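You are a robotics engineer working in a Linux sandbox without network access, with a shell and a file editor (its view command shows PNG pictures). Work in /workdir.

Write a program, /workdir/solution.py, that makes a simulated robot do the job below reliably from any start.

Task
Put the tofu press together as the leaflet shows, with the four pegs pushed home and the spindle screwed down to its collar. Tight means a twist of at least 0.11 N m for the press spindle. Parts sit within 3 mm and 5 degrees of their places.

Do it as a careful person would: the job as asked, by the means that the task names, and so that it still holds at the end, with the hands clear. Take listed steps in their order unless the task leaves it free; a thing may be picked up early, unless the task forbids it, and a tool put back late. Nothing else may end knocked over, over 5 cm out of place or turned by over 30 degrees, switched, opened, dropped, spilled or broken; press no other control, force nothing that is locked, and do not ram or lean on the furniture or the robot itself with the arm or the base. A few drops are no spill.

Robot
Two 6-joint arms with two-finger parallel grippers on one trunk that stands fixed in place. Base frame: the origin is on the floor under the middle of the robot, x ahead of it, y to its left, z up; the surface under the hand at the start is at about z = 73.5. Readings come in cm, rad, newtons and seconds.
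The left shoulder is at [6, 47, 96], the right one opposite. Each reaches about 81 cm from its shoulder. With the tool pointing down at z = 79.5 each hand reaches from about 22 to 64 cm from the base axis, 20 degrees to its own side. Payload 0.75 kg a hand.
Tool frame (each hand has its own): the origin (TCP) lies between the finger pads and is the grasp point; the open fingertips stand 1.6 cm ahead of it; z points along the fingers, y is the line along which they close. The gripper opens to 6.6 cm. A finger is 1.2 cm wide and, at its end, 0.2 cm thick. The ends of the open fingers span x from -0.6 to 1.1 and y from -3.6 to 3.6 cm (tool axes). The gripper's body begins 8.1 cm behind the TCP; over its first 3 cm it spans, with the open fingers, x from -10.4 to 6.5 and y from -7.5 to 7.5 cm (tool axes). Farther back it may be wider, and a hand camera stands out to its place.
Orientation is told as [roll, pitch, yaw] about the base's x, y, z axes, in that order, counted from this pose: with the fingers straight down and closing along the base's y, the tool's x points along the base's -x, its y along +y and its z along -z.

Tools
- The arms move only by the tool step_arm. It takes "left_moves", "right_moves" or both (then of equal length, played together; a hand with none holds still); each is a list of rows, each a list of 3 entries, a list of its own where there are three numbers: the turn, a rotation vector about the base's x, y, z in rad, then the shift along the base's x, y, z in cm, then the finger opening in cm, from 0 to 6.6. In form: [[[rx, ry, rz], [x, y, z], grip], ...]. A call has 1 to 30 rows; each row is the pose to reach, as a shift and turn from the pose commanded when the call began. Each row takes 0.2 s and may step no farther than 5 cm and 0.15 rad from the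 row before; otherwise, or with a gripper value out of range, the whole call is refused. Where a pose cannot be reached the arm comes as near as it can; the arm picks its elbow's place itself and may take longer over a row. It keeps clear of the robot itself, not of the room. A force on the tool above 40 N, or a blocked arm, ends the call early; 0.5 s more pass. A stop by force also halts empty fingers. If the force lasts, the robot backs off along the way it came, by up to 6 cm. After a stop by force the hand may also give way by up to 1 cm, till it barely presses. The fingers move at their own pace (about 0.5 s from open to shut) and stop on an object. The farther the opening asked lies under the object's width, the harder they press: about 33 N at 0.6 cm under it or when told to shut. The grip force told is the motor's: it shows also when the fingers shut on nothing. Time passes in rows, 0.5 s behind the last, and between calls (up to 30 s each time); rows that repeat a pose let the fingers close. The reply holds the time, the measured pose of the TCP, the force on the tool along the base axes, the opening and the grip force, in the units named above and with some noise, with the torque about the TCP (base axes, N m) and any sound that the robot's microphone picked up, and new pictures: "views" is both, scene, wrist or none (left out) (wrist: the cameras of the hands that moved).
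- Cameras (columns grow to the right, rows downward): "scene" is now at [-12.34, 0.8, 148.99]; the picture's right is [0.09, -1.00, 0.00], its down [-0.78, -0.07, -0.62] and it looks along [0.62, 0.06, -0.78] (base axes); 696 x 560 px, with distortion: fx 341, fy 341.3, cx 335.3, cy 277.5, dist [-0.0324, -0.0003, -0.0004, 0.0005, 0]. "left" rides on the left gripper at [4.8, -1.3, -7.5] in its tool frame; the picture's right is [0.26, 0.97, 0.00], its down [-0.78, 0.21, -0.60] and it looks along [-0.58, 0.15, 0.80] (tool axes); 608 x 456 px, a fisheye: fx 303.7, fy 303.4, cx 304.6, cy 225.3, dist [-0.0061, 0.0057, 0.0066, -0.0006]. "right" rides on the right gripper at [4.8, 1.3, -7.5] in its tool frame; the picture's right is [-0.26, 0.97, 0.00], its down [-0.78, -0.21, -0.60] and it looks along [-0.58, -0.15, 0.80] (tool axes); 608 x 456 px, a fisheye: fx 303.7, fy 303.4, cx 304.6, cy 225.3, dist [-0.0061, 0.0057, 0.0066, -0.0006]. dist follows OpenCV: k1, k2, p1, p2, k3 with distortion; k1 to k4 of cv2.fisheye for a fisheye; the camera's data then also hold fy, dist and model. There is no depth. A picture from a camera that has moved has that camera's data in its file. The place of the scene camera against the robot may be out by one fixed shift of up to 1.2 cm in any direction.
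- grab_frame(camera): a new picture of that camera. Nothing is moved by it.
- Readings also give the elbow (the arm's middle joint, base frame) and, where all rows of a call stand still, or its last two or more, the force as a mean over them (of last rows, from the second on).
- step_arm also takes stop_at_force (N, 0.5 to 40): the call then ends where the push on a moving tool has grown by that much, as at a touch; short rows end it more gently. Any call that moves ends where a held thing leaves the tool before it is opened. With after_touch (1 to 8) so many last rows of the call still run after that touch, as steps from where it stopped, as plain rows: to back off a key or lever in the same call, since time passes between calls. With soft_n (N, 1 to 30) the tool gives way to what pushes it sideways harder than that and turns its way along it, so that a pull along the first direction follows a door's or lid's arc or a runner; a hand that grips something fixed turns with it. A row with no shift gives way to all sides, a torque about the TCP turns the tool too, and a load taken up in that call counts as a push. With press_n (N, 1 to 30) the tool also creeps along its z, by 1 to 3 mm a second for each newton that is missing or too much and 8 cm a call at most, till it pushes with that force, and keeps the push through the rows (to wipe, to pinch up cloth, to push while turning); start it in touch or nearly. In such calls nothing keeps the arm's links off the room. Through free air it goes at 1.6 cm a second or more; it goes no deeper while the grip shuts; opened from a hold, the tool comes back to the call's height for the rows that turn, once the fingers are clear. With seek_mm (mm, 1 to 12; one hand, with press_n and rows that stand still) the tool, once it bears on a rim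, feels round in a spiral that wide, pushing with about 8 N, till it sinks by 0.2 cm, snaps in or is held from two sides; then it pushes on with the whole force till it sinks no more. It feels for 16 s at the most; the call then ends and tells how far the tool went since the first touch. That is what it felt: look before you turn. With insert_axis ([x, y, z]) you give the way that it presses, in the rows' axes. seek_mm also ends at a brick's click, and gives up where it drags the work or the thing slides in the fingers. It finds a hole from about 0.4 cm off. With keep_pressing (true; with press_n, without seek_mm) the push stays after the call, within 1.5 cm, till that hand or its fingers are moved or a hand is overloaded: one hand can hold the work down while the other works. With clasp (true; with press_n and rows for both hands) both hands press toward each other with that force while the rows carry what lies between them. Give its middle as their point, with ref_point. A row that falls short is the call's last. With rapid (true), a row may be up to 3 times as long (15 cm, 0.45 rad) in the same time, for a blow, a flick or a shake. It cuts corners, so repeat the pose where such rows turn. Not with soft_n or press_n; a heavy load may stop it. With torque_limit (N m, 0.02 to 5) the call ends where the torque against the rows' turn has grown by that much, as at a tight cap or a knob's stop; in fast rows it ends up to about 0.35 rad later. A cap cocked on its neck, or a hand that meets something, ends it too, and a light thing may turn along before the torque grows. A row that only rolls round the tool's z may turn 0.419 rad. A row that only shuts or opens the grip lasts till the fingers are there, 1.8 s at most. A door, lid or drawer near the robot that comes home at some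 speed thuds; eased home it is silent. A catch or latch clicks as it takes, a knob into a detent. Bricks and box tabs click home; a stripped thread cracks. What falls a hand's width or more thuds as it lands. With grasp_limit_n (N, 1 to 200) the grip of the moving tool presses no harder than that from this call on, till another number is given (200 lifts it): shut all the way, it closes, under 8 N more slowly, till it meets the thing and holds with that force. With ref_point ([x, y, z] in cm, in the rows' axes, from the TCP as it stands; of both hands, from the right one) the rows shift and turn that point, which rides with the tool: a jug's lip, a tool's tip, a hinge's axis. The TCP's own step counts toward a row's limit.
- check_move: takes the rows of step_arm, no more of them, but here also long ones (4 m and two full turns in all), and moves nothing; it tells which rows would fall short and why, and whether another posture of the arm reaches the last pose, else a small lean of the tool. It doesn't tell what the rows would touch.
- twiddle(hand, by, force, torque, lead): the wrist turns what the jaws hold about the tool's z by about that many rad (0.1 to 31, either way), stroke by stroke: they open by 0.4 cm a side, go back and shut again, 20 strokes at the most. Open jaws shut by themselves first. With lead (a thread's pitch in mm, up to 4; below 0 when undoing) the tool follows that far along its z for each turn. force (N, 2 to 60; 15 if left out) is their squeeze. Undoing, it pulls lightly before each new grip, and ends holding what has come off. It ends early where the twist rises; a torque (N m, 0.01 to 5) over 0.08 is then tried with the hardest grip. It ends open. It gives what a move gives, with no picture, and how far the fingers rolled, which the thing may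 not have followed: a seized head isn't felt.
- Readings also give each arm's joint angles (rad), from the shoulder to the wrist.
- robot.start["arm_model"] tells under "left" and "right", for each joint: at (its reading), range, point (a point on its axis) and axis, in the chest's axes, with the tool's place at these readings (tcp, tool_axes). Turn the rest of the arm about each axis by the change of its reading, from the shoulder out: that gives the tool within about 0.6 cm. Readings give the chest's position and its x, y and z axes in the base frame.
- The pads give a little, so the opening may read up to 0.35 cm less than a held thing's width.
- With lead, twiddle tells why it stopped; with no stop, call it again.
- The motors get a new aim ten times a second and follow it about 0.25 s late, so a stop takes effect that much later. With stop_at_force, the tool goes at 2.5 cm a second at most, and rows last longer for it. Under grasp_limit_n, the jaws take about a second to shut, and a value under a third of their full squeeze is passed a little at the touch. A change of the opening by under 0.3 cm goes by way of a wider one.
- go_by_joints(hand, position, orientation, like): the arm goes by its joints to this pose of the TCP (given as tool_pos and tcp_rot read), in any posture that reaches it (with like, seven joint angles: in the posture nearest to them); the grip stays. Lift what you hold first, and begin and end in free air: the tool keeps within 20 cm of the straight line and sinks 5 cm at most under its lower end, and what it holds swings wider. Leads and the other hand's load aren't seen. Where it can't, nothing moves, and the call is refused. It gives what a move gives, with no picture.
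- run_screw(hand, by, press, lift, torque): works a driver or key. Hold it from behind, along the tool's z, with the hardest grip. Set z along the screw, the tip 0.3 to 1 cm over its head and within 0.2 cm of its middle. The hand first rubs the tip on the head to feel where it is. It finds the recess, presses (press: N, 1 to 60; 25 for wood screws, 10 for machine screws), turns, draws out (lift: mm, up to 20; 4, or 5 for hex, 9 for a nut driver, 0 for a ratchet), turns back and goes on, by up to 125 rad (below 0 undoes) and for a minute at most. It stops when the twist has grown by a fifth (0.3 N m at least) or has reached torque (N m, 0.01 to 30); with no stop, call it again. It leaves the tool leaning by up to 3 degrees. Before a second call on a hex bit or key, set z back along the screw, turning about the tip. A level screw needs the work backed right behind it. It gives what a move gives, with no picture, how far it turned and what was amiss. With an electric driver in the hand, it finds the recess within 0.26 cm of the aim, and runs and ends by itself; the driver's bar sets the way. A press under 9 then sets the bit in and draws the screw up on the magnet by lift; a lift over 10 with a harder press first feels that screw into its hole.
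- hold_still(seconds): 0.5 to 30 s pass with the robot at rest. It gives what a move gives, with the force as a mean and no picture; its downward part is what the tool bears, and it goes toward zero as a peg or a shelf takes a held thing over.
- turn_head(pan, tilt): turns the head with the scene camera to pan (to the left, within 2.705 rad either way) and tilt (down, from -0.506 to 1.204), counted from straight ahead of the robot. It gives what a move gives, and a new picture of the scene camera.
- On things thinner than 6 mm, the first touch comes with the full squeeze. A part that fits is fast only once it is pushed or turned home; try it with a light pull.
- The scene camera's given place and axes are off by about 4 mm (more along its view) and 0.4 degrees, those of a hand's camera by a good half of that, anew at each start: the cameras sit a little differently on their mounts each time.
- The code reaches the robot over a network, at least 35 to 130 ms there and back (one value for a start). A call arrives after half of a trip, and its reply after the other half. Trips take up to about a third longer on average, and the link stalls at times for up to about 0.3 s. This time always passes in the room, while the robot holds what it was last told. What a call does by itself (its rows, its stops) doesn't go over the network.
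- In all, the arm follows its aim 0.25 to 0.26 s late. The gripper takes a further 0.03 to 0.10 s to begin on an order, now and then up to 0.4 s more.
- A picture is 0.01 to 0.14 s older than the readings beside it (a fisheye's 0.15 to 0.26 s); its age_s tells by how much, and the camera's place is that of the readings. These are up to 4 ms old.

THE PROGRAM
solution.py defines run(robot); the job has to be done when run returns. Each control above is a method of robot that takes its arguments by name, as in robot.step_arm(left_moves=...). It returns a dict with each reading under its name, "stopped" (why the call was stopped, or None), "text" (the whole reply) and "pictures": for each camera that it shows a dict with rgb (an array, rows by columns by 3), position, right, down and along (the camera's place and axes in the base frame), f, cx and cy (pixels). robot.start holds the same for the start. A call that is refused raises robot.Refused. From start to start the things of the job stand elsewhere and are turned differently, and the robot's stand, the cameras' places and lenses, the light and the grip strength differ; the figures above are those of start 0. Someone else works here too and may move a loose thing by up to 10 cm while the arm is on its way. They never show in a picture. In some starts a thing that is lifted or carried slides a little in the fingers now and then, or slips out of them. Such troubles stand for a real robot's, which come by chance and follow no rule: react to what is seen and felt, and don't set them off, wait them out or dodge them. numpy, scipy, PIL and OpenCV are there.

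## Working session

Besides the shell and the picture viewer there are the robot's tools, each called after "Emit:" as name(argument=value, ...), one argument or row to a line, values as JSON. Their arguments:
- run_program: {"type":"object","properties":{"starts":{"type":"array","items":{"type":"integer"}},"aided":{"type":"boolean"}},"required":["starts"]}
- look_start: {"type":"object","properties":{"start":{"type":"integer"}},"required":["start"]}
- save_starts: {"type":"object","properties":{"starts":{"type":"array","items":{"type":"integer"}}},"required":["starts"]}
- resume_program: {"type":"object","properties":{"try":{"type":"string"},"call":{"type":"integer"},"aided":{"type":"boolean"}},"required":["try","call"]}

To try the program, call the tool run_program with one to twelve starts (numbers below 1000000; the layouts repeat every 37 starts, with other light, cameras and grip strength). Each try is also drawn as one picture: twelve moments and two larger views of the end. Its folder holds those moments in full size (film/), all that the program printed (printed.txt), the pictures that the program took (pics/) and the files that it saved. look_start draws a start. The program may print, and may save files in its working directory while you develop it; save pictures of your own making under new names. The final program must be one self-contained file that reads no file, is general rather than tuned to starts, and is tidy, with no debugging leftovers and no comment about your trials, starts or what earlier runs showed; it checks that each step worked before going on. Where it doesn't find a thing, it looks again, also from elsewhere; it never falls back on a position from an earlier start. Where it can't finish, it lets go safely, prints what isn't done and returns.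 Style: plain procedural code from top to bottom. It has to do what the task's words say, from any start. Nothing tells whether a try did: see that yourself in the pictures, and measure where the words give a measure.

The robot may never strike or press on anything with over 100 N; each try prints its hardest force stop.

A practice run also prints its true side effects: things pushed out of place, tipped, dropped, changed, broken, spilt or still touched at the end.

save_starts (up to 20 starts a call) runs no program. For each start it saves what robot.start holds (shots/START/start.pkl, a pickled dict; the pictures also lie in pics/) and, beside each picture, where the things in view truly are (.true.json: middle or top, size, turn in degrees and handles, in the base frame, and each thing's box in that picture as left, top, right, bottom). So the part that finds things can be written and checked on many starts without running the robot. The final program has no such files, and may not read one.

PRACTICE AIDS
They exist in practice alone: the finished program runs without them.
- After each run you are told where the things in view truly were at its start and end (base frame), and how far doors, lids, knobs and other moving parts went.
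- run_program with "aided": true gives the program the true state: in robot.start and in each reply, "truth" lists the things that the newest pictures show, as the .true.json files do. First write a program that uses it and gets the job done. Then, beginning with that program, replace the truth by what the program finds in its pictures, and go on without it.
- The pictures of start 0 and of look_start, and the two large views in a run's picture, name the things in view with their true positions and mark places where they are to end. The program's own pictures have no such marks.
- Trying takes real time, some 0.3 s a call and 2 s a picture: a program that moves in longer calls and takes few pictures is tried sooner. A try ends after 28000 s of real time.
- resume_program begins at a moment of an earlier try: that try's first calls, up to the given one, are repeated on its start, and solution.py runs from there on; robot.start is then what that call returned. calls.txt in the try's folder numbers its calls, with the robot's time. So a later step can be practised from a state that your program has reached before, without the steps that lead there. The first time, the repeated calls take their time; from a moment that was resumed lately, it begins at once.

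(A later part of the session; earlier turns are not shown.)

```bash
cd /workdir; cat src/50_plan.py
```

```text
# ---------------------------------------------------------------- clearance and routes

FAR = 3.0
STANDOFF = 5.0
WIDE = 6.6
JOINT_PACE = np.array([1.5, 1.5, 1.3, 1.0, 1.0, 1.0])


def body_distance(name, points):
    """Signed distance from points, in a body's axes, to the body."""
    body, least = model(name), np.full(points.shape[:-1], 1e3)
    for into_solid, half, is_round in zip(inv(body["frames"]), body["half"], body["round"]):
        local = np.abs(at(into_solid, points))
        if is_round:
            local[..., X], local[..., Y] = norm(local[..., :2]), 0
        beyond = local - half
        least = np.minimum(least, norm(np.maximum(beyond, 0)) + np.minimum(beyond.max(-1), 0))
    return least


def balls_gap(centres, radii, others, other_radii):
    """Per ball, the gap to the nearest of the other balls."""
    squared = norm(centres)[..., None] ** 2 + norm(others) ** 2 - 2 * centres @ others.T
    return (np.sqrt(np.abs(squared)) - other_radii).min(-1) - radii


def clearance(hand, q, opening, skip=None, other=None, load=None):
    """The least gap, up to FAR, between an arm at many postures and the bodies.

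    One body may be skipped, the other arm may be taken in at given postures, and a load (a
    part's pose in the tool's axes) makes the skipped part ride along.
    """
    centres, radii = arm_balls(hand, q, opening)
    if load is not None:
        points = at(tool_pose(hand, q) @ load, model(skip)["points"][::4])
        centres, radii = np.concatenate([centres, points], -2), np.r_[radii, np.zeros(points.shape[-2])]
    radii = np.broadcast_to(radii, centres.shape[:-1])
    gap = np.minimum(FAR, np.maximum(centres[..., X] - 17, centres[..., Z] - 84) - radii)
    for name in bodies():
        if name != skip:
            local, edge = at(inv(pose_of(name)), centres), model(name)["points"]
            near = (norm(local - np.clip(local, edge.min(0), edge.max(0))) < radii + FAR) | (name == "mat")
            gap[near] = np.minimum(gap[near], body_distance(name, local[near]) - radii[near])
    for other_q in [] if other is None else other:
        others, other_radii = arm_balls(OTHER[hand], other_q, ARMS[OTHER[hand]]["width"])
        near = norm(centres - np.clip(centres, others.min(0), others.max(0))) < radii + FAR + 4
        gap[near] = np.minimum(gap[near], balls_gap(centres[near], radii[near], others, other_radii))
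    return gap.min(-1)


def room(hand, q, opening, other=None):
    """The clearance of a hand and what it holds, with the other arm where it stands."""
    name = held_by(hand)
    other = [posture(OTHER[hand])] if other is None else other
    return clearance(hand, q, opening, name, other, LOCAL[name] if name else None)


def route(hand, goal, opening):
    """Postures through which an arm gets clear of everything to a goal; None if none are found."""
    ends = np.array([posture(hand), goal])
    end_gaps = room(hand, ends, opening)

    def is_clear(q):
        away = 8 * norm((q[:, None] - ends) * JOINT_PACE)
        return room(hand, q, opening) > np.minimum(1.8, (np.minimum(end_gaps, 1.2) - 0.45 + away / 4).min(1))

    raised = joints_for(hand, shift(grid([0], [0], (4, 8, 14)))[:, None] @ tool_pose(hand, ends)).reshape(-1, 6)
    between = ends[0] + RANDOM.uniform(-0.1, 1.1, (60, 1)) * (ends[1] - ends[0])
    between += RANDOM.normal([0, -0.2, 0, 0, 0, 0], [0.15, 0.2, 0.25, 0.15, 0.25, 0.15], between.shape)
    nodes = np.clip(np.vstack([raised, ends - [0, 0.25, 0, 0, 0, 0], between]), JOINT_LOW, JOINT_HIGH)
    nodes = np.vstack([ends, nodes[is_clear(nodes)]])
    lengths, checked = norm((nodes[:, None] - nodes) * JOINT_PACE) + 0.1, set()
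    for _ in range(150):
        previous = dijkstra(lengths, indices=1, return_predecessors=True)[1]
        if previous[0] < 0:
            break
        path = [0]
        while path[-1] != 1:
            path.append(previous[path[-1]])
        for a, b in zip(path, path[1:]):
            if (a, b) not in checked and not is_clear(np.linspace(nodes[a], nodes[b], int(20 * lengths[a, b]))).all():
                lengths[a, b] = lengths[b, a] = np.inf
                break
            checked.add((a, b))
        else:
            return nodes[path]
    return None


# ---------------------------------------------------------------- grasps

# Per kind: the point between the pads, the axis along which they close, the width, and a penalty.
GRIPS = {
    "bed": [((SOCKET_X + x, 0, 4.7), Y, 3.68, 0) for x in (0, 1.6)],
    "upright": [((0, 0, z), axis, 2 if axis == Y else 3 if z < SHOULDER_Z else 1.8, abs(z - 9) / 10)
                for z in (4.5, 8.5, 11.5, 15) for axis in (X, Y)],
    "slat": [((0, y, z), X, 4.6, y / 5 + z - 1.2) for y in (0, 1.4, 2.7) for z in (1.25, 1.5)]
            + [((1.4, y, 0.8), Z, 1.6, 2) for y in (-2.7, 0, 2.7)],
    "long side": [((x, 0, 4.8), Y, 1.1, x / 8) for x in (0, 1.5, 3, 4.6)] + [((2, 0.7, 3), Z, 6, 3)],
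    "short side": [((x, 0, 4.8), Y, 1.1, x / 8) for x in (0, 2.3, 4.6)] + [((2, 0.7, 3), Z, 6, 3)],
    "lid": [((x, 0, 4.1), Y, 2.8, x / 5) for x in (0, 1.9)] + [((0, 0, 4.2), X, 6, 1.5)]
           + [((4.9, 0, 0.55), Z, 1.1, 2), ((0, 3.4, 0.55), Z, 1.1, 2)],
    "beam": [((x, 0, 1.35), Y, 3.6, x * x / 30) for x in (0, 2.5, 5, 8)]
            + [((x, 0.8, 1.1), Z, 2.2, 2 + x * x / 30) for x in (-8, -3, 3, 8)],
    "block": [((0, 0, z), Y, 3.6, abs(z - 2.5)) for z in (1.8, 2.5, 3.0)],
    "peg": [((0, 0, z), Y, 1.6, z - 5.8) for z in (5.8, 6.15)] + [((0, 0, z), Y, 0.8, 0.5) for z in (1.2, 3.4)]
           + [((0.4, 0, 5.7), Y, 1.6, 3)],
    "spindle": [((0, 0, 7.6), Y, KNOB_WIDTH, 0), ((0, 0, 5.3), Y, 2.62, 1), ((0, 0, 1.8), Y, 1.5, 0.7)],
}


def grasps_of(name):
    """Tool poses in a part's axes, per symmetry and grasp, with each grasp's width and penalty."""
    rows = []
    for point, axis, width, penalty in GRIPS[PARTS[name]]:
        closing = shift(point) @ (turn(Z, -PI / 2), EYE, turn(X, PI / 2))[axis]
        tools = (closing @ turn(Y, np.arange(36) * PI / 18)[:, None] @ turns(2) @ inv(shift(PAD))).reshape(-1, 4, 4)
        centres, radii = hand_balls("left", width + 0.1)
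        free = (body_distance(name, at(tools, centres)) > radii).all(1)
        rows += [(tool, width, penalty) for tool in tools[free]]
    tools, widths, penalties = (np.array(column) for column in zip(*rows))
    return symmetries(name)[:, None] @ tools, widths, penalties


GRASPS = {kind: grasps_of(name) for name, kind in PARTS.items() if kind in GRIPS}


def strain(q):
    """A penalty for postures near a stretched elbow, a straight wrist or a joint limit."""
    near = np.maximum(0, JOINT_LOW + 0.35 - q) ** 2 + np.maximum(0, q - JOINT_HIGH + 0.2) ** 2
    return 25 * near.sum(-1) + 0.05 * (np.abs(q[..., 3]) + np.abs(q[..., 5]))


def holding_costs(hand, name, poses, tools, widths, slack=0, standoff=STANDOFF):
    """The cost of holding a part by each grasp through the poses, gripping or letting go at the first.

    With slack, a grasp that the hand already has may come a little nearer to things and to the joints' limits.
    """
    backs = [poses[0] @ tools @ shift((0, 0, -distance)) for distance in (standoff / 2, standoff)]
    reach = np.array([pose @ tools for pose in poses] + backs)
    q, costs = joints_for(hand, reach), np.full(tools.shape[:-2], np.inf)
    able = (leeway(q).min(0) > 0.04 - 0.06 * slack) & (np.ptp(q, axis=0).max(-1) < 2.6) & (reach[0, ..., Z, Z] < 0.4)
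    if able.any():
        q, openings = q[:, able], np.broadcast_to(widths + 0.6, able.shape)[able]
        gaps = np.full(able.sum(), FAR)
        for some in q:
            free = gaps > 0.04
            gaps[free] = np.minimum(gaps[free], clearance(hand, some[free], openings[free], name) + 0.2 * slack)
        costs[able] = np.where(gaps > 0.04, strain(q).max(0) + 0.25 / (np.abs(gaps) + 0.1), np.inf)
    return costs


def picking_costs(hand, name, tools, widths):
    return holding_costs(hand, name, [pose_of(name), shift(4 * UP) @ pose_of(name)], tools, widths)


def placing_costs(hand, name, job, tools, widths, slack=0):
    """The cost of placing a part by each grasp.

    From the mould's parts the fingers can also leave upward, and a peg is best pushed from behind.
    """
    poses = goal_of(job) @ shift([(0, 0, job["floor"] + 0.1 * slack * job["depth"]), (0, 0, job["hover"])])
    costs = holding_costs(hand, name, poses, tools, widths, slack)
    if job["kind"] in ("slat", "long side", "short side", "lid"):
        costs = np.minimum(costs, 1 + holding_costs(hand, name, poses, tools, widths, slack, standoff=0))
    if job["kind"] == "peg":
        costs = costs + 2 * np.maximum(0, tools[..., Z, Z] + 0.35)
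    return costs


def hover_pose(name, job):
    """The tool's pose from which a held part is best placed; None if its grasp does not allow that."""
    hand, tools = PARENT[name], symmetries(name) @ inv(LOCAL[name])
    costs = placing_costs(hand, name, job, tools, ARMS[hand]["holding"], slack=1)
    return goal_of(job) @ shift((0, 0, job["hover"])) @ tools[costs.argmin()] if costs.min() < np.inf else None


def jaw_opening(hand, name, tool, width):
    """The widest opening with which a hand can come to a grasp or leave it."""
    q = joints_for(hand, tool @ shift(grid([0], [0], (0, -1.5, -3, -STANDOFF))))
    openings = np.minimum(WIDE, width + np.array([3, 2.2, 1.6, 1.1, 0.7]))
    gaps = np.array([clearance(hand, q, opening, name, [posture(OTHER[hand])]) for opening in openings])
    return openings[np.argmax((gaps > np.minimum(0.5, gaps[-1] - 0.1)).all(1))]


MEETINGS = (shift(grid((36, 44), (-10, 0, 10), (92, 100, 108)))[:, None]
            @ from_step(np.c_[np.zeros((150, 3)), Rotation.random(150, random_state=0).as_rotvec()])).reshape(-1, 4, 4)


def plan_handover(name, giver, given, given_width, taken, taken_width):
    """The cost and the part's pose for passing it from one grasp to another."""
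    taker, backs = OTHER[giver], shift(grid([0], [0], (0, -2.5, -STANDOFF)))
    (centres, radii), (others, other_radii) = hand_balls(giver, given_width + 0.9), hand_balls(taker, taken_width + 0.9)
    gap = min(balls_gap(at(given @ backs, centres), radii, at(taken, others), other_radii).min(),
              balls_gap(at(taken @ backs, others), other_radii, at(given, centres), radii).min())
    if gap > 0.25:
        giving = joints_for(giver, MEETINGS @ given)
        poses, giving = MEETINGS[leeway(giving) > 0.25], giving[leeway(giving) > 0.25]
        taking = joints_for(taker, poses @ taken)
        costs = strain(giving) + strain(taking) + poses[:, Z, 3] / 30 - 3 + np.abs(poses[:, Y, 3]) / 100
        for k in np.argsort(costs + 99 * (leeway(taking) < 0.25))[:25]:
            one, two = joints_for(giver, poses[k] @ given @ backs), joints_for(taker, poses[k] @ taken @ backs)
            if (leeway(np.vstack([one, two])).min() > 0.1
                    and clearance(giver, one, WIDE, name, load=inv(given)).min() > 2.5
                    and clearance(taker, two, WIDE, name).min() > 2.5):
                return costs[k] + 0.5 / gap, poses[k]
    return np.inf, None


def best_handover(name, giver, given, widths, costs, taking_costs):
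    """The cheapest pair of a giver's and a taker's grasp: cost, both their indices, and the part's pose."""
    tools, taken_widths, _ = GRASPS[PARTS[name]]
    facing = np.einsum("ai,sgi->asg", given[:, :3, Z], tools[..., :3, Z])
    apart = norm(given[:, None, None, :3, 3] - tools[..., :3, 3])
    rough = costs[:, None, None] + taking_costs + 99 * (facing > 0.05 * apart + 0.1)
    rough = rough + 0.5 * facing + 2 / (apart + 0.3) + RANDOM.uniform(0, 1, rough.shape)
    best, tried = (np.inf, None, None, None), 0
    for a, s, g in zip(*np.unravel_index(np.argsort(rough, axis=None)[:600], rough.shape)):
        if rough[a, s, g] > 90 or tried > 12:
            break
        cost, pose = plan_handover(name, giver, given[a], widths[a], tools[s, g], taken_widths[g])
        tried += cost < np.inf
        if cost + costs[a] + taking_costs[g] < best[0]:
            best = (cost + costs[a] + taking_costs[g], a, (s, g), pose)
    return best


def final_costs(hand, name, job):
    """Per grasp, the cost of placing a part with it."""
    tools, widths, penalties = GRASPS[PARTS[name]]
    return placing_costs(hand, name, job, tools, widths).min(0) + penalties


def relay_costs(hand, name, job):
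    """For some of a hand's grasps, the cost of passing a part on to a grasp of the other that suits the job."""
    tools, widths, penalties = GRASPS[PARTS[name]]
    suiting, costs = final_costs(OTHER[hand], name, job), np.full(len(widths), np.inf)
    for some in np.array_split(RANDOM.permutation(len(widths)), 12):
        cost, a, _, _ = best_handover(name, hand, tools[0, some], widths[some], penalties[some], suiting)
        if a is not None:
            costs[some[a]] = cost
    return costs


def plan_pick(job, names, variety):
    """The part to fetch for a job, the hand, its grasp and the grasp's width; variety lets other grasps win.

    The grasp suits the job, or passing the part to the other hand for it, or there and back; None if none does.
    """
    tools, widths, penalties = GRASPS[job["kind"]]
    placing = {hand: final_costs(hand, names[0], job) for hand in HANDS}
    chance = penalties + RANDOM.uniform(0, variety, tools.shape[:2])
    picking = {(name, hand): picking_costs(hand, name, tools, widths) + chance for name in names for hand in HANDS}
    least, best = np.inf, None
    for (name, hand), costs in picking.items():
        total = costs + placing[hand]
        s, g = np.unravel_index(total.argmin(), total.shape)
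        if total[s, g] < least:
            least, best = total[s, g], (hand, name, tools[s, g], widths[g])
    for passes in (1, 2):
        for (name, hand), costs in sorted(picking.items(), key=lambda item: item[1].min()):
            if costs.min() + placing[OTHER[hand] if passes == 1 else hand].min() + 3 * passes ** 2 < least:
                onward = placing[OTHER[hand]] if passes == 1 else relay_costs(OTHER[hand], name, job)
                order = np.argsort(costs + RANDOM.uniform(0, 1, costs.shape), axis=None)[:40]
                s, g = np.unravel_index(order, costs.shape)
                cost, a, _, _ = best_handover(name, hand, tools[s, g], widths[g], costs[s, g], onward)
                if cost + 1.5 < least:
                    least, best = cost + 1.5, (hand, name, tools[s[a], g[a]], widths[g[a]])
    return best


def easiest_pick(name, hand, variety):
    """A hand's easiest grasp on a part, its width, and that grasp as far askew as the arm needs it; None if none."""
    tools, widths, penalties = GRASPS[PARTS[name]]
    pads = inv(pose_of(name)) @ shift((pose_of(name) @ tools @ shift(PAD))[..., :3, 3])
    least, best = np.inf, None
    for axis in (UP, -UP, *turns(8)[:, :3, X]):
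        for size in np.arange(0, 0.8 if PARTS[name] == "upright" else 0.5 - 0.1 * abs(axis[Z]), 0.15):
            extra, lift = 6 * size + 3 * (axis[Z] == 0), 0.6 * size * (axis[Z] == 0)
            if extra < least:
                skewed = pads @ from_step(np.r_[lift * UP, size * axis]) @ inv(pads) @ tools
                costs = picking_costs(hand, name, skewed, widths + min(1.2, 4 * size)) + penalties + extra
                s, g = np.unravel_index((costs + RANDOM.uniform(0, variety, costs.shape)).argmin(), costs.shape)
                if costs[s, g] < least:
                    least, best = costs[s, g], (tools[s, g], widths[g], skewed[s, g])
    return best


POKE_OPENING, POKE_RUN = 0.4, 3.2


def plan_poke(name, job):
    """The hand, and its pose in a peg's axes, that has the nearly shut fingertips on the end of the peg's head."""
    heading, tilt, roll = grid(np.arange(16) * PI / 8, np.arange(0.1, 1.15, 0.2), np.arange(16) * PI / 8).T
    tools = turn(Z, heading) @ turn(Y, PI - tilt) @ turn(Z, roll)
    foremost = at(tools, grid((-0.5, 0.5), np.multiply(BOTH, 0.25 + POKE_OPENING / 2), [0]))[..., Z].min(1)
    tools = shift(np.outer(PEG_LENGTH - foremost, UP)) @ tools @ inv(shift(FINGERTIP))
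    poses = goal_of(job) @ shift(grid([0], [0], (-0.2, misfit(name, job)[0] + POKE_RUN)))
    costs = np.array([holding_costs(hand, name, poses, tools, 1.0, standoff=0) + tilt ** 2 for hand in HANDS])
    k, g = np.unravel_index((costs + RANDOM.uniform(0, 0.3, costs.shape)).argmin(), costs.shape)
    if costs[k, g] == np.inf:
        raise RuntimeError("no fingertip can get at the peg")
    return HANDS[k], tools[g]


def is_grippable(name):
    return min(picking_costs(hand, name, *GRASPS[PARTS[name]][:2]).min() for hand in HANDS) < 2.5


def is_placeable(name, job):
    return min(final_costs(hand, name, job).min() for hand in HANDS) < np.inf


def without(name, test):
    """A test's outcome if a part were not there."""
    parent = PARENT.pop(name)
    outcome = test()
    PARENT[name] = parent
    return outcome


# ---------------------------------------------------------------- making room

WORK_SPOT = shift((48, 3, 0)) @ turn(Z, -PI / 2)


def bed_frame():
    """The bed's pose, with its y pointing away from the robot."""
    bed = pose_of("bed")
    return bed @ turn(Z, PI * (bed[X, Y] < 0))


def bed_excess():
    """How far the bed stands outside the region in which the arms reach all of its seats."""
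    bed = bed_frame()
    far_side = min(norm((at(bed, np.array([[-17 * SIDE[hand], LONG_Y, 0]]))[0] - shoulder(hand))[:2]) for hand in HANDS)
    return max(far_side - 55.8, abs(bed[X, 3] - 48) - 5.5, abs(bed[Y, 3]) - 14, 20 * (abs(bed[X, X]) - 0.3))


def lying_besides(names):
    return [other for other in bodies() if other not in names and PARENT[other] == "mat"]


def floor_gaps(name, poses):
    """Per pose, the gap between a part's footprint and the other loose things or a close fixture; -1 off the mat."""
    mat, body = pose_of("mat"), model(name)
    feet = at(inv(mat) @ poses, np.vstack([body["points"][::6], body["cloud"][::4]])) * [1, 1, 0] + UP
    ground = body_distance("mat", feet)
    gaps = [np.where(ground < 0.95, ground, 99).min(-1)]
    gaps += [body_distance(other, at(inv(pose_of(other)) @ mat, feet)).min(-1) for other in lying_besides([name])]
    return np.where(ground.max(-1) < 1.5, np.min(gaps, 0), -1)


def presses_on(name):
    """Tool poses, in a part's axes, that have the fingertips just over the middle of its top."""
    points = at(pose_of(name), model(name)["points"])
    top = np.r_[(points.min(0) + points.max(0))[:2] / 2, points[:, Z].max() + 0.3]
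    heading, tilt, roll = grid(np.arange(36) * PI / 18, np.arange(0, 1.1, 0.15), (0, PI)).T
    tips = shift(top + np.outer(0.55 * np.sin(tilt), UP)) @ turn(Z, heading) @ turn(Y, PI - tilt) @ turn(Z, roll)
    return inv(pose_of(name)) @ tips @ inv(shift(FINGERTIP))


def plan_slide(name, suits):
    """The shortest free slide over the mat after which a test holds: hand, grasp, width and the part's steps.

    The bed is gripped by a socket. Any other part is dragged under the fingertips, so it turns
    only slowly and may lag behind.
    """
    start, resting, dragged = pose_of(name), LOCAL[name], name != "bed"
    tools, width = (presses_on(name), 0) if dragged else (GRASPS["bed"][0].reshape(-1, 4, 4), GRASPS["bed"][1][0])
    centre = inv(start) @ shift(at(start, model(name)["cloud"]).mean(0))
    offsets = np.unique(np.outer(BOTH, (0, 1, 2, 3.5, 5, 7, 10, 14, 18)))
    moves = grid(offsets, offsets, [0], [0], [0], np.unique(np.outer(BOTH, (0, 0.1, 0.2, 0.3, 0.45, 0.7))))
    moves = moves[norm(moves[:, :2]) >= dragged * np.maximum(5, 15 * np.abs(moves[:, 5]))]
    moves = moves[floor_gaps(name, start @ centre @ from_step(moves) @ inv(centre)) > 0.4]

    def suits_after(step):
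        LOCAL[name] = resting @ step
        good, LOCAL[name] = suits(), resting
        return good

    for move in sorted(moves[moves.any(1)], key=lambda move: norm(move * [1, 1, 0, 0, 0, 15]))[:1200]:
        steps = centre @ from_step(np.outer(np.linspace(0, 1, 16), move)) @ inv(centre)
        if floor_gaps(name, start @ steps[4::3]).min() > 0.2 and all(map(suits_after, steps[[15, 12][:1 + dragged]])):
            costs = np.array([holding_costs(hand, name, start @ steps[::5], tools, width) for hand in HANDS])
            k, g = np.unravel_index(costs.argmin(), costs.shape)
            if costs[k, g] < np.inf:
                return HANDS[k], tools[g], width, steps
    return None


def onward_costs(name, job, poses):
    """Per resting pose, how hard it is to pick a part up there again, at best in a grasp that suits its job."""
    (tools, _, penalties), costs = GRASPS[PARTS[name]], np.full(len(poses), 9.0)
    for hand in HANDS:
        placing = np.minimum(final_costs(hand, name, job), 4 + penalties)
        some = np.argsort(placing + RANDOM.uniform(0, 0.5, len(placing)))[:16]
        reach = poses[:, None, None] @ tools[::-(-len(tools) // 6), some]
        q = joints_for(hand, reach)
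        unable = (leeway(q) < 0.05) | (reach[..., Z, Z] > -0.45)
        costs = np.minimum(costs, (strain(q) + placing[some] + 9 * unable).min((1, 2)))
    return costs


def plan_rest(job, hand, name, grasp, width):
    """The cost and the pose for setting a part down from a grasp, on a free spot away from parts that lie far out."""
    others = np.array([pose_of(other)[:3, 3] for other in lying_besides([name, "bed"])]).reshape(-1, 3)
    far_out = others[np.min([norm((others - shoulder(each))[:, :2]) for each in HANDS], 0) > 66]
    spots = pose_of("mat") @ shift(grid(np.arange(-24, 13, 2), np.arange(-42, 43, 2), [0]))
    spots = spots[norm((spots - pose_of(name))[:, :2, 3]) > 8]
    for bed in () if "lower right peg" in FITTED else (WORK_SPOT, bed_frame()):
        spots = spots[np.abs((inv(bed) @ spots)[:, X, 3]) > 20]
    for rest in resting_poses(name):
        twins = rest @ symmetries(name)
        poses = spots @ turns(12)[:, None] @ twins[(twins @ grasp)[:, Z, Z].argmin()]
        poses = poses[leeway(joints_for(hand, poses @ grasp)) > 0.05]
        gaps = np.concatenate([floor_gaps(name, some) for some in np.array_split(poses, 8)])
        poses, gaps = poses[gaps > 0.6], gaps[gaps > 0.6]
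        crowding = np.maximum(0, 6 - norm(poses[:, None, :3, 3] - far_out) / 4).sum(1)
        costs = 3 / np.minimum(gaps, 5) + crowding + onward_costs(name, job, poses)
        for some in np.array_split(np.argsort(costs), 8):
            total = costs[some] + holding_costs(hand, name, [EYE, shift(4 * UP)], poses[some] @ grasp, width)
            if np.isfinite(total).any():
                return total.min(), poses[some[total.argmin()]]
    return np.inf, None


# ---------------------------------------------------------------- viewpoints

def plan_view(hand, groups, distances, tilts, other=None, across=None):
    """A posture from which a hand's camera shows most of each group of points; None if there is none.

    The other arm may go through the given postures; a view square to the given lines is preferred.
    The hand stays higher than any part that has not been found yet.
    """
    centre = np.mean([group.mean(0) for group in groups], 0)
    heading, tilt, roll, distance = grid(np.arange(24) * PI / 12, tilts, np.arange(12) * PI / 6, distances).T
    views = (shift(centre) @ turn(Z, heading) @ turn(Y, PI - tilt) @ turn(Z, roll)
             @ shift(np.outer(distance, (0, 0, -1))) @ turn(X, -0.33))
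    mount, now = LOCAL[hand + " camera"], posture(hand)
    q = joints_for(hand, views @ inv(mount))
    q = np.vstack([now, RANDOM.permutation(q[leeway(q) > 0.08])[:300]])
    centres, radii = arm_balls(hand, q, WIDE)
    lowest = pose_of("mat")[Z, 3] + max([model(name)["points"][:, Z].max() + 3 for name in unknown_parts()], default=0)
    q = q[(room(hand, q, WIDE, other) > 2) & ((centres[..., Z] - radii).min(1) > lowest)][:70]
    points, parts = np.vstack(groups), np.cumsum([len(group) for group in groups])[:-1]
    solids, other_now, scores = solids_in(EYE, bodies()), posture(OTHER[hand]), []
    for candidate, view in zip(q, tool_pose(hand, q) @ mount):
        local = at(inv(view), points)
        rays, balls = unit(local), arms_before(hand, view, {hand: candidate, OTHER[hand]: other_now})
        depth = np.minimum(cast(dict(solids, frames=inv(view) @ solids["frames"]), rays)[0], arm_depth(balls, rays))
        shown = (depth > norm(local) - 0.1) & (np.abs(rays[:, :2]) < (0.8, 0.64)).all(1) & (rays[:, Z] > 0.55)
        shown = shown * np.minimum(1, min(distances) / norm(local)) ** 2
        score = np.prod([some.mean() + 0.02 for some in np.split(shown, parts)]) ** (1 / len(groups))
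        for line in [] if across is None else across:
            score *= 0.3 + norm(np.cross(unit(centre - view[:3, 3]), unit(line)))
        scores.append(np.log(score) - 0.05 * norm(candidate - now) - 0.15 * (candidate != now).any())
    return q[np.argmax(scores)] if scores else None
```

```bash
cd /workdir; cat > dev/mo.py <<'E'
import sys,glob,cv2,numpy as np,os
run=glob.glob('/workdir/runs/'+sys.argv[1])[0]; a,b=int(sys.argv[2]),int(sys.argv[3]); W=int(os.environ.get('S',400))
fs=sorted([(int(os.path.basename(f).split('_')[0]),f) for f in glob.glob(run+'/pics/*.png')]); ims=[]
for n,f in fs:
    if a<=n<=b:
        im=cv2.resize(cv2.imread(f),(W,W*3//4),interpolation=cv2.INTER_AREA); cv2.putText(im,os.path.basename(f)[:-4],(4,16),0,0.55,(0,255,255),2); ims.append(im)
C=1600//W
while len(ims)%C: ims.append(ims[0]*0)
cv2.imwrite('/workdir/dev/a.png',np.vstack([np.hstack(ims[i:i+C]) for i in range(0,len(ims),C)]))
E
python dev/mo.py 019_start1000 1200 1272
```

```text
(no output)
```

View /workdir/dev/a.png

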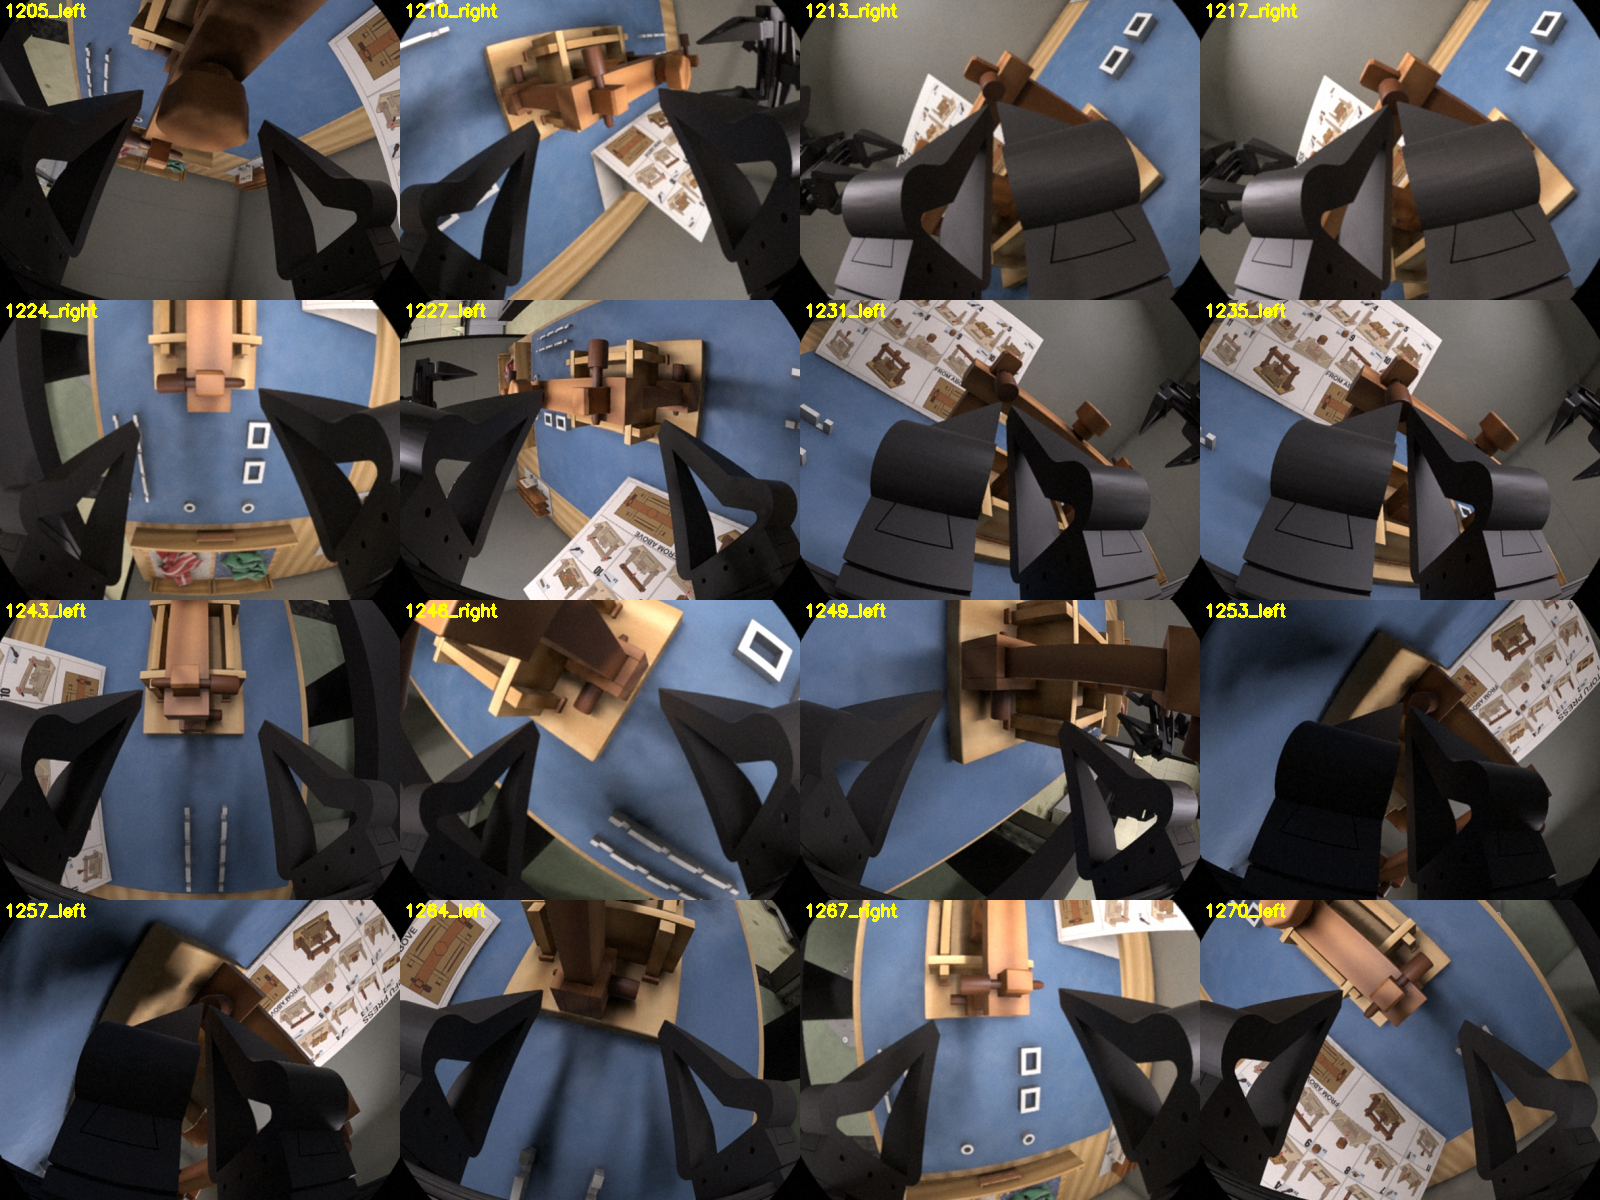

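```bash
cd /workdir; ls runs/019_start1000/pics | grep png | sort -n | tail -70 | tr '\n' ' '; tail -3 runs/019_start1000/calls.txt; python dev/mo.py 019_start1000 1271 1340
```

```text
1167_left.png 1173_left.png 1179_left.png 1185_left.png 1191_left.png 1199_left.png 1205_left.png 1210_right.png 1213_right.png 1217_right.png 1224_right.png 1227_left.png 1231_left.png 1235_left.png 1243_left.png 1246_right.png 1249_left.png 1253_left.png 1257_left.png 1264_left.png 1267_right.png 1270_left.png 1273_right.png 1277_left.png 1281_left.png 1287_left.png 1297_left.png 1304_left.png 1307_scene.png 1308_left.png 1309_right.png 1313_left.png 1317_left.png 1324_scene.png 1325_left.png 1326_right.png 1329_left.png 1333_left.png 1340_scene.png 1341_left.png 1342_right.png 1346_left.png 1350_left.png 1357_scene.png 1358_left.png 1359_right.png 1363_left.png 1367_left.png 1374_scene.png 1375_left.png 1376_right.png 1380_left.png 1385_left.png 1391_left.png 1398_left.png 1403_right.png 1407_right.png 1411_right.png 1419_right.png 1422_left.png 1425_left.png 1429_left.png 1437_left.png 1440_right.png 1444_right.png 1448_right.png 1455_right.png 1458_left.png 1461_right.png 1464_left.png 1405 1955.0 s grab_frame
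1406 1960.4 s step_arm
1407 1965.4 s step_arm
```

View /workdir/dev/a.png

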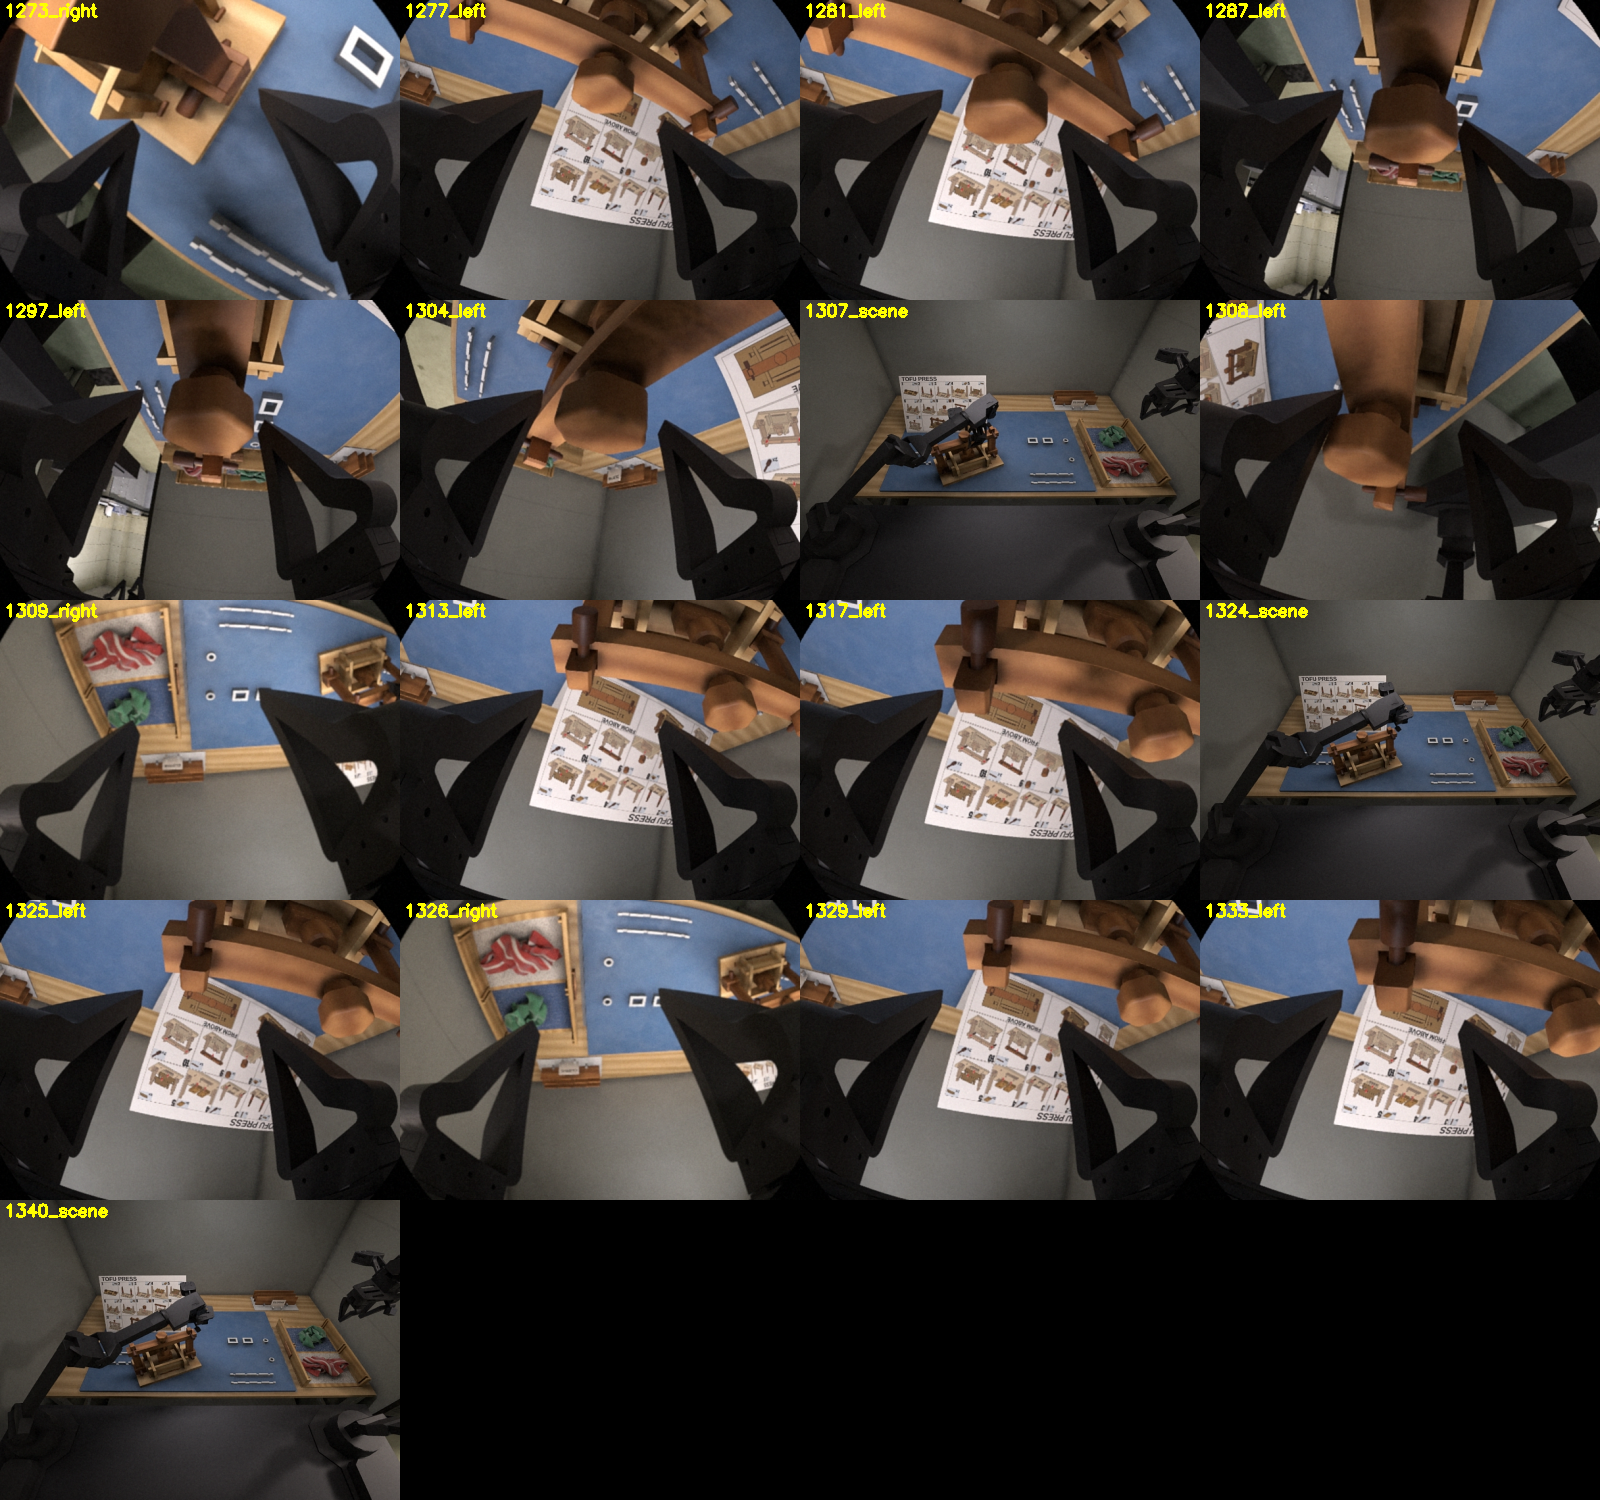

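```bash
cd /workdir; ls runs/019_start1002/pics | grep png | sort -n | tail -48 | tr '\n' ' '; tail -75 runs/019_start1002/calls.txt | awk '{printf "%s:%s%s ", $1,$2,($4=="grab_frame"?"G":"")}' | fold -w 200; echo; ls runs/019_start1004/pics | grep png | sort -n | tail -30 | tr '\n' ' '; head -c 1500 dev/drop.py
```

```text
892_right.png 897_left.png 898_right.png 901_left.png 902_right.png 905_left.png 906_right.png 909_left.png 910_right.png 913_left.png 914_right.png 917_left.png 918_right.png 922_left.png 923_right.png 926_left.png 930_left.png 936_right.png 939_right.png 945_right.png 952_scene.png 953_left.png 954_right.png 958_scene.png 961_left.png 964_right.png 967_right.png 970_left.png 973_left.png 976_left.png 978_scene.png 979_left.png 980_right.png 982_scene.png 983_left.png 984_right.png 986_scene.png 987_left.png 988_right.png 990_scene.png 991_left.png 992_right.png 994_scene.png 995_left.png 996_right.png 998_scene.png 999_left.png 1000_right.png 874:1185.7 875:1186.7 876:1187.6 877:1187.8G 878:1189.7 879:1191.4 880:1192.7 881:1194.8 882:1195.7 883:1195.8G 884:1202.2 885:1203.1 886:1203.2G 887:1204.8 888:1206.2 889:1207.3 890:1208.1 891:1208.3
G 892:1209.4 893:1210.4 894:1212.1 895:1213.2 896:1217.1 897:1218.1 898:1218.3G 899:1218.6G 900:1218.8G 901:1224.8 902:1230.1 903:1231.0 904:1231.1G 905:1234.0 906:1234.8 907:1235.0G 908:1239.1 909:12
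40.0 910:1240.1G 911:1246.9 912:1247.7 913:1247.9G 914:1252.6 915:1253.5 916:1253.6G 917:1257.3 918:1258.2 919:1258.4G 920:1265.0 921:1265.8 922:1266.0G 923:1278.3 924:1278.5G 925:1278.6G 926:1278.8G 
927:1281.8 928:1281.9G 929:1282.1G 930:1282.3G 931:1285.2 932:1285.4G 933:1285.6G 934:1285.8G 935:1288.6 936:1288.8G 937:1288.9G 938:1289.1G 939:1292.0 940:1292.2G 941:1292.3G 942:1292.5G 943:1295.5 9
44:1295.6G 945:1295.8G 946:1296.0G 947:1302.2 948:1306.2 
1198_left.png 1201_right.png 1206_right.png 1210_right.png 1217_right.png 1223_right.png 1229_right.png 1236_right.png 1243_right.png 1249_right.png 1257_right.png 1262_right.png 1266_right.png 1270_right.png 1277_right.png 1280_left.png 1283_left.png 1287_left.png 1293_left.png 1296_right.png 1300_right.png 1304_right.png 1314_right.png 1317_left.png 1320_left.png 1324_left.png 1332_left.png 1335_right.png 1338_left.png 1341_right.png DROP = dict(left=None)
_rows_for = rows_for
def rows_for(hand, commands):
    rows = _rows_for(hand, commands)
    if held_by(hand) and DROP['left'] is not None:
        last = np.zeros(3)
        for k, r in enumerate(rows):
            DROP['left'] -= norm(np.array(r[1]) - last); last = np.array(r[1])
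            if DROP['left'] < 0:
                DROP['cut'] = (hand, commands[:k + 3])
                rows = rows[:k + 3]
                for r in rows[k:]: r[2] = min(6.6, ARMS[hand]['width'] + 1.0)
                break
    return rows
_send2 = send
def send(robot, hand, commands, **k):
    o = _send2(robot, hand, commands, **k)
    if DROP.get('cut'):
        ARMS[hand]['command'] = DROP.pop('cut')[1][-1]; DROP['left'] = None; ARMS[hand]['grip'] = min(6.6, ARMS[hand]['width'] + 0.5)
        dlog('DROP', held_by(hand), pose_of(held_by(hand))[:3, 3]); lose(held_by(hand)); raise RuntimeError('slipped out (injected)')
    return o
def assemble(robot):
    rng = np.random.default_rng(START)
    if START == 0:
        for q in ([0.96, 0.7, 0.6, -0.6, 1.45, -2.02], [0.96, 0.75, 0.5, -0.6, 1.5, -2.02], [0.96, 0.65, 0.72, -0.6, 1.4, -2.02]):
            q = np.array(q); travel(robot, 'right', q); dlog('JOB stretch', q[2])
            for _ in range(3): settle(robot, 'right', tool_pose('right', q), -UP, 0)
    for name in ['upright 1', 'peg 1', 'slat 1', 'long side 1', 'upright 2', 'lid', 'short side 1', 'block', 'beam', 'peg 3', 'spindle', 'slat 2']:
        if name not in PARENT:
```

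```bash
cd /workdir; python dev/mo.py 019_start1002 936 976; cp dev/a.png dev/b.png; python dev/mo.py 019_start1004 1277 1341
```

```text
(no output)
```

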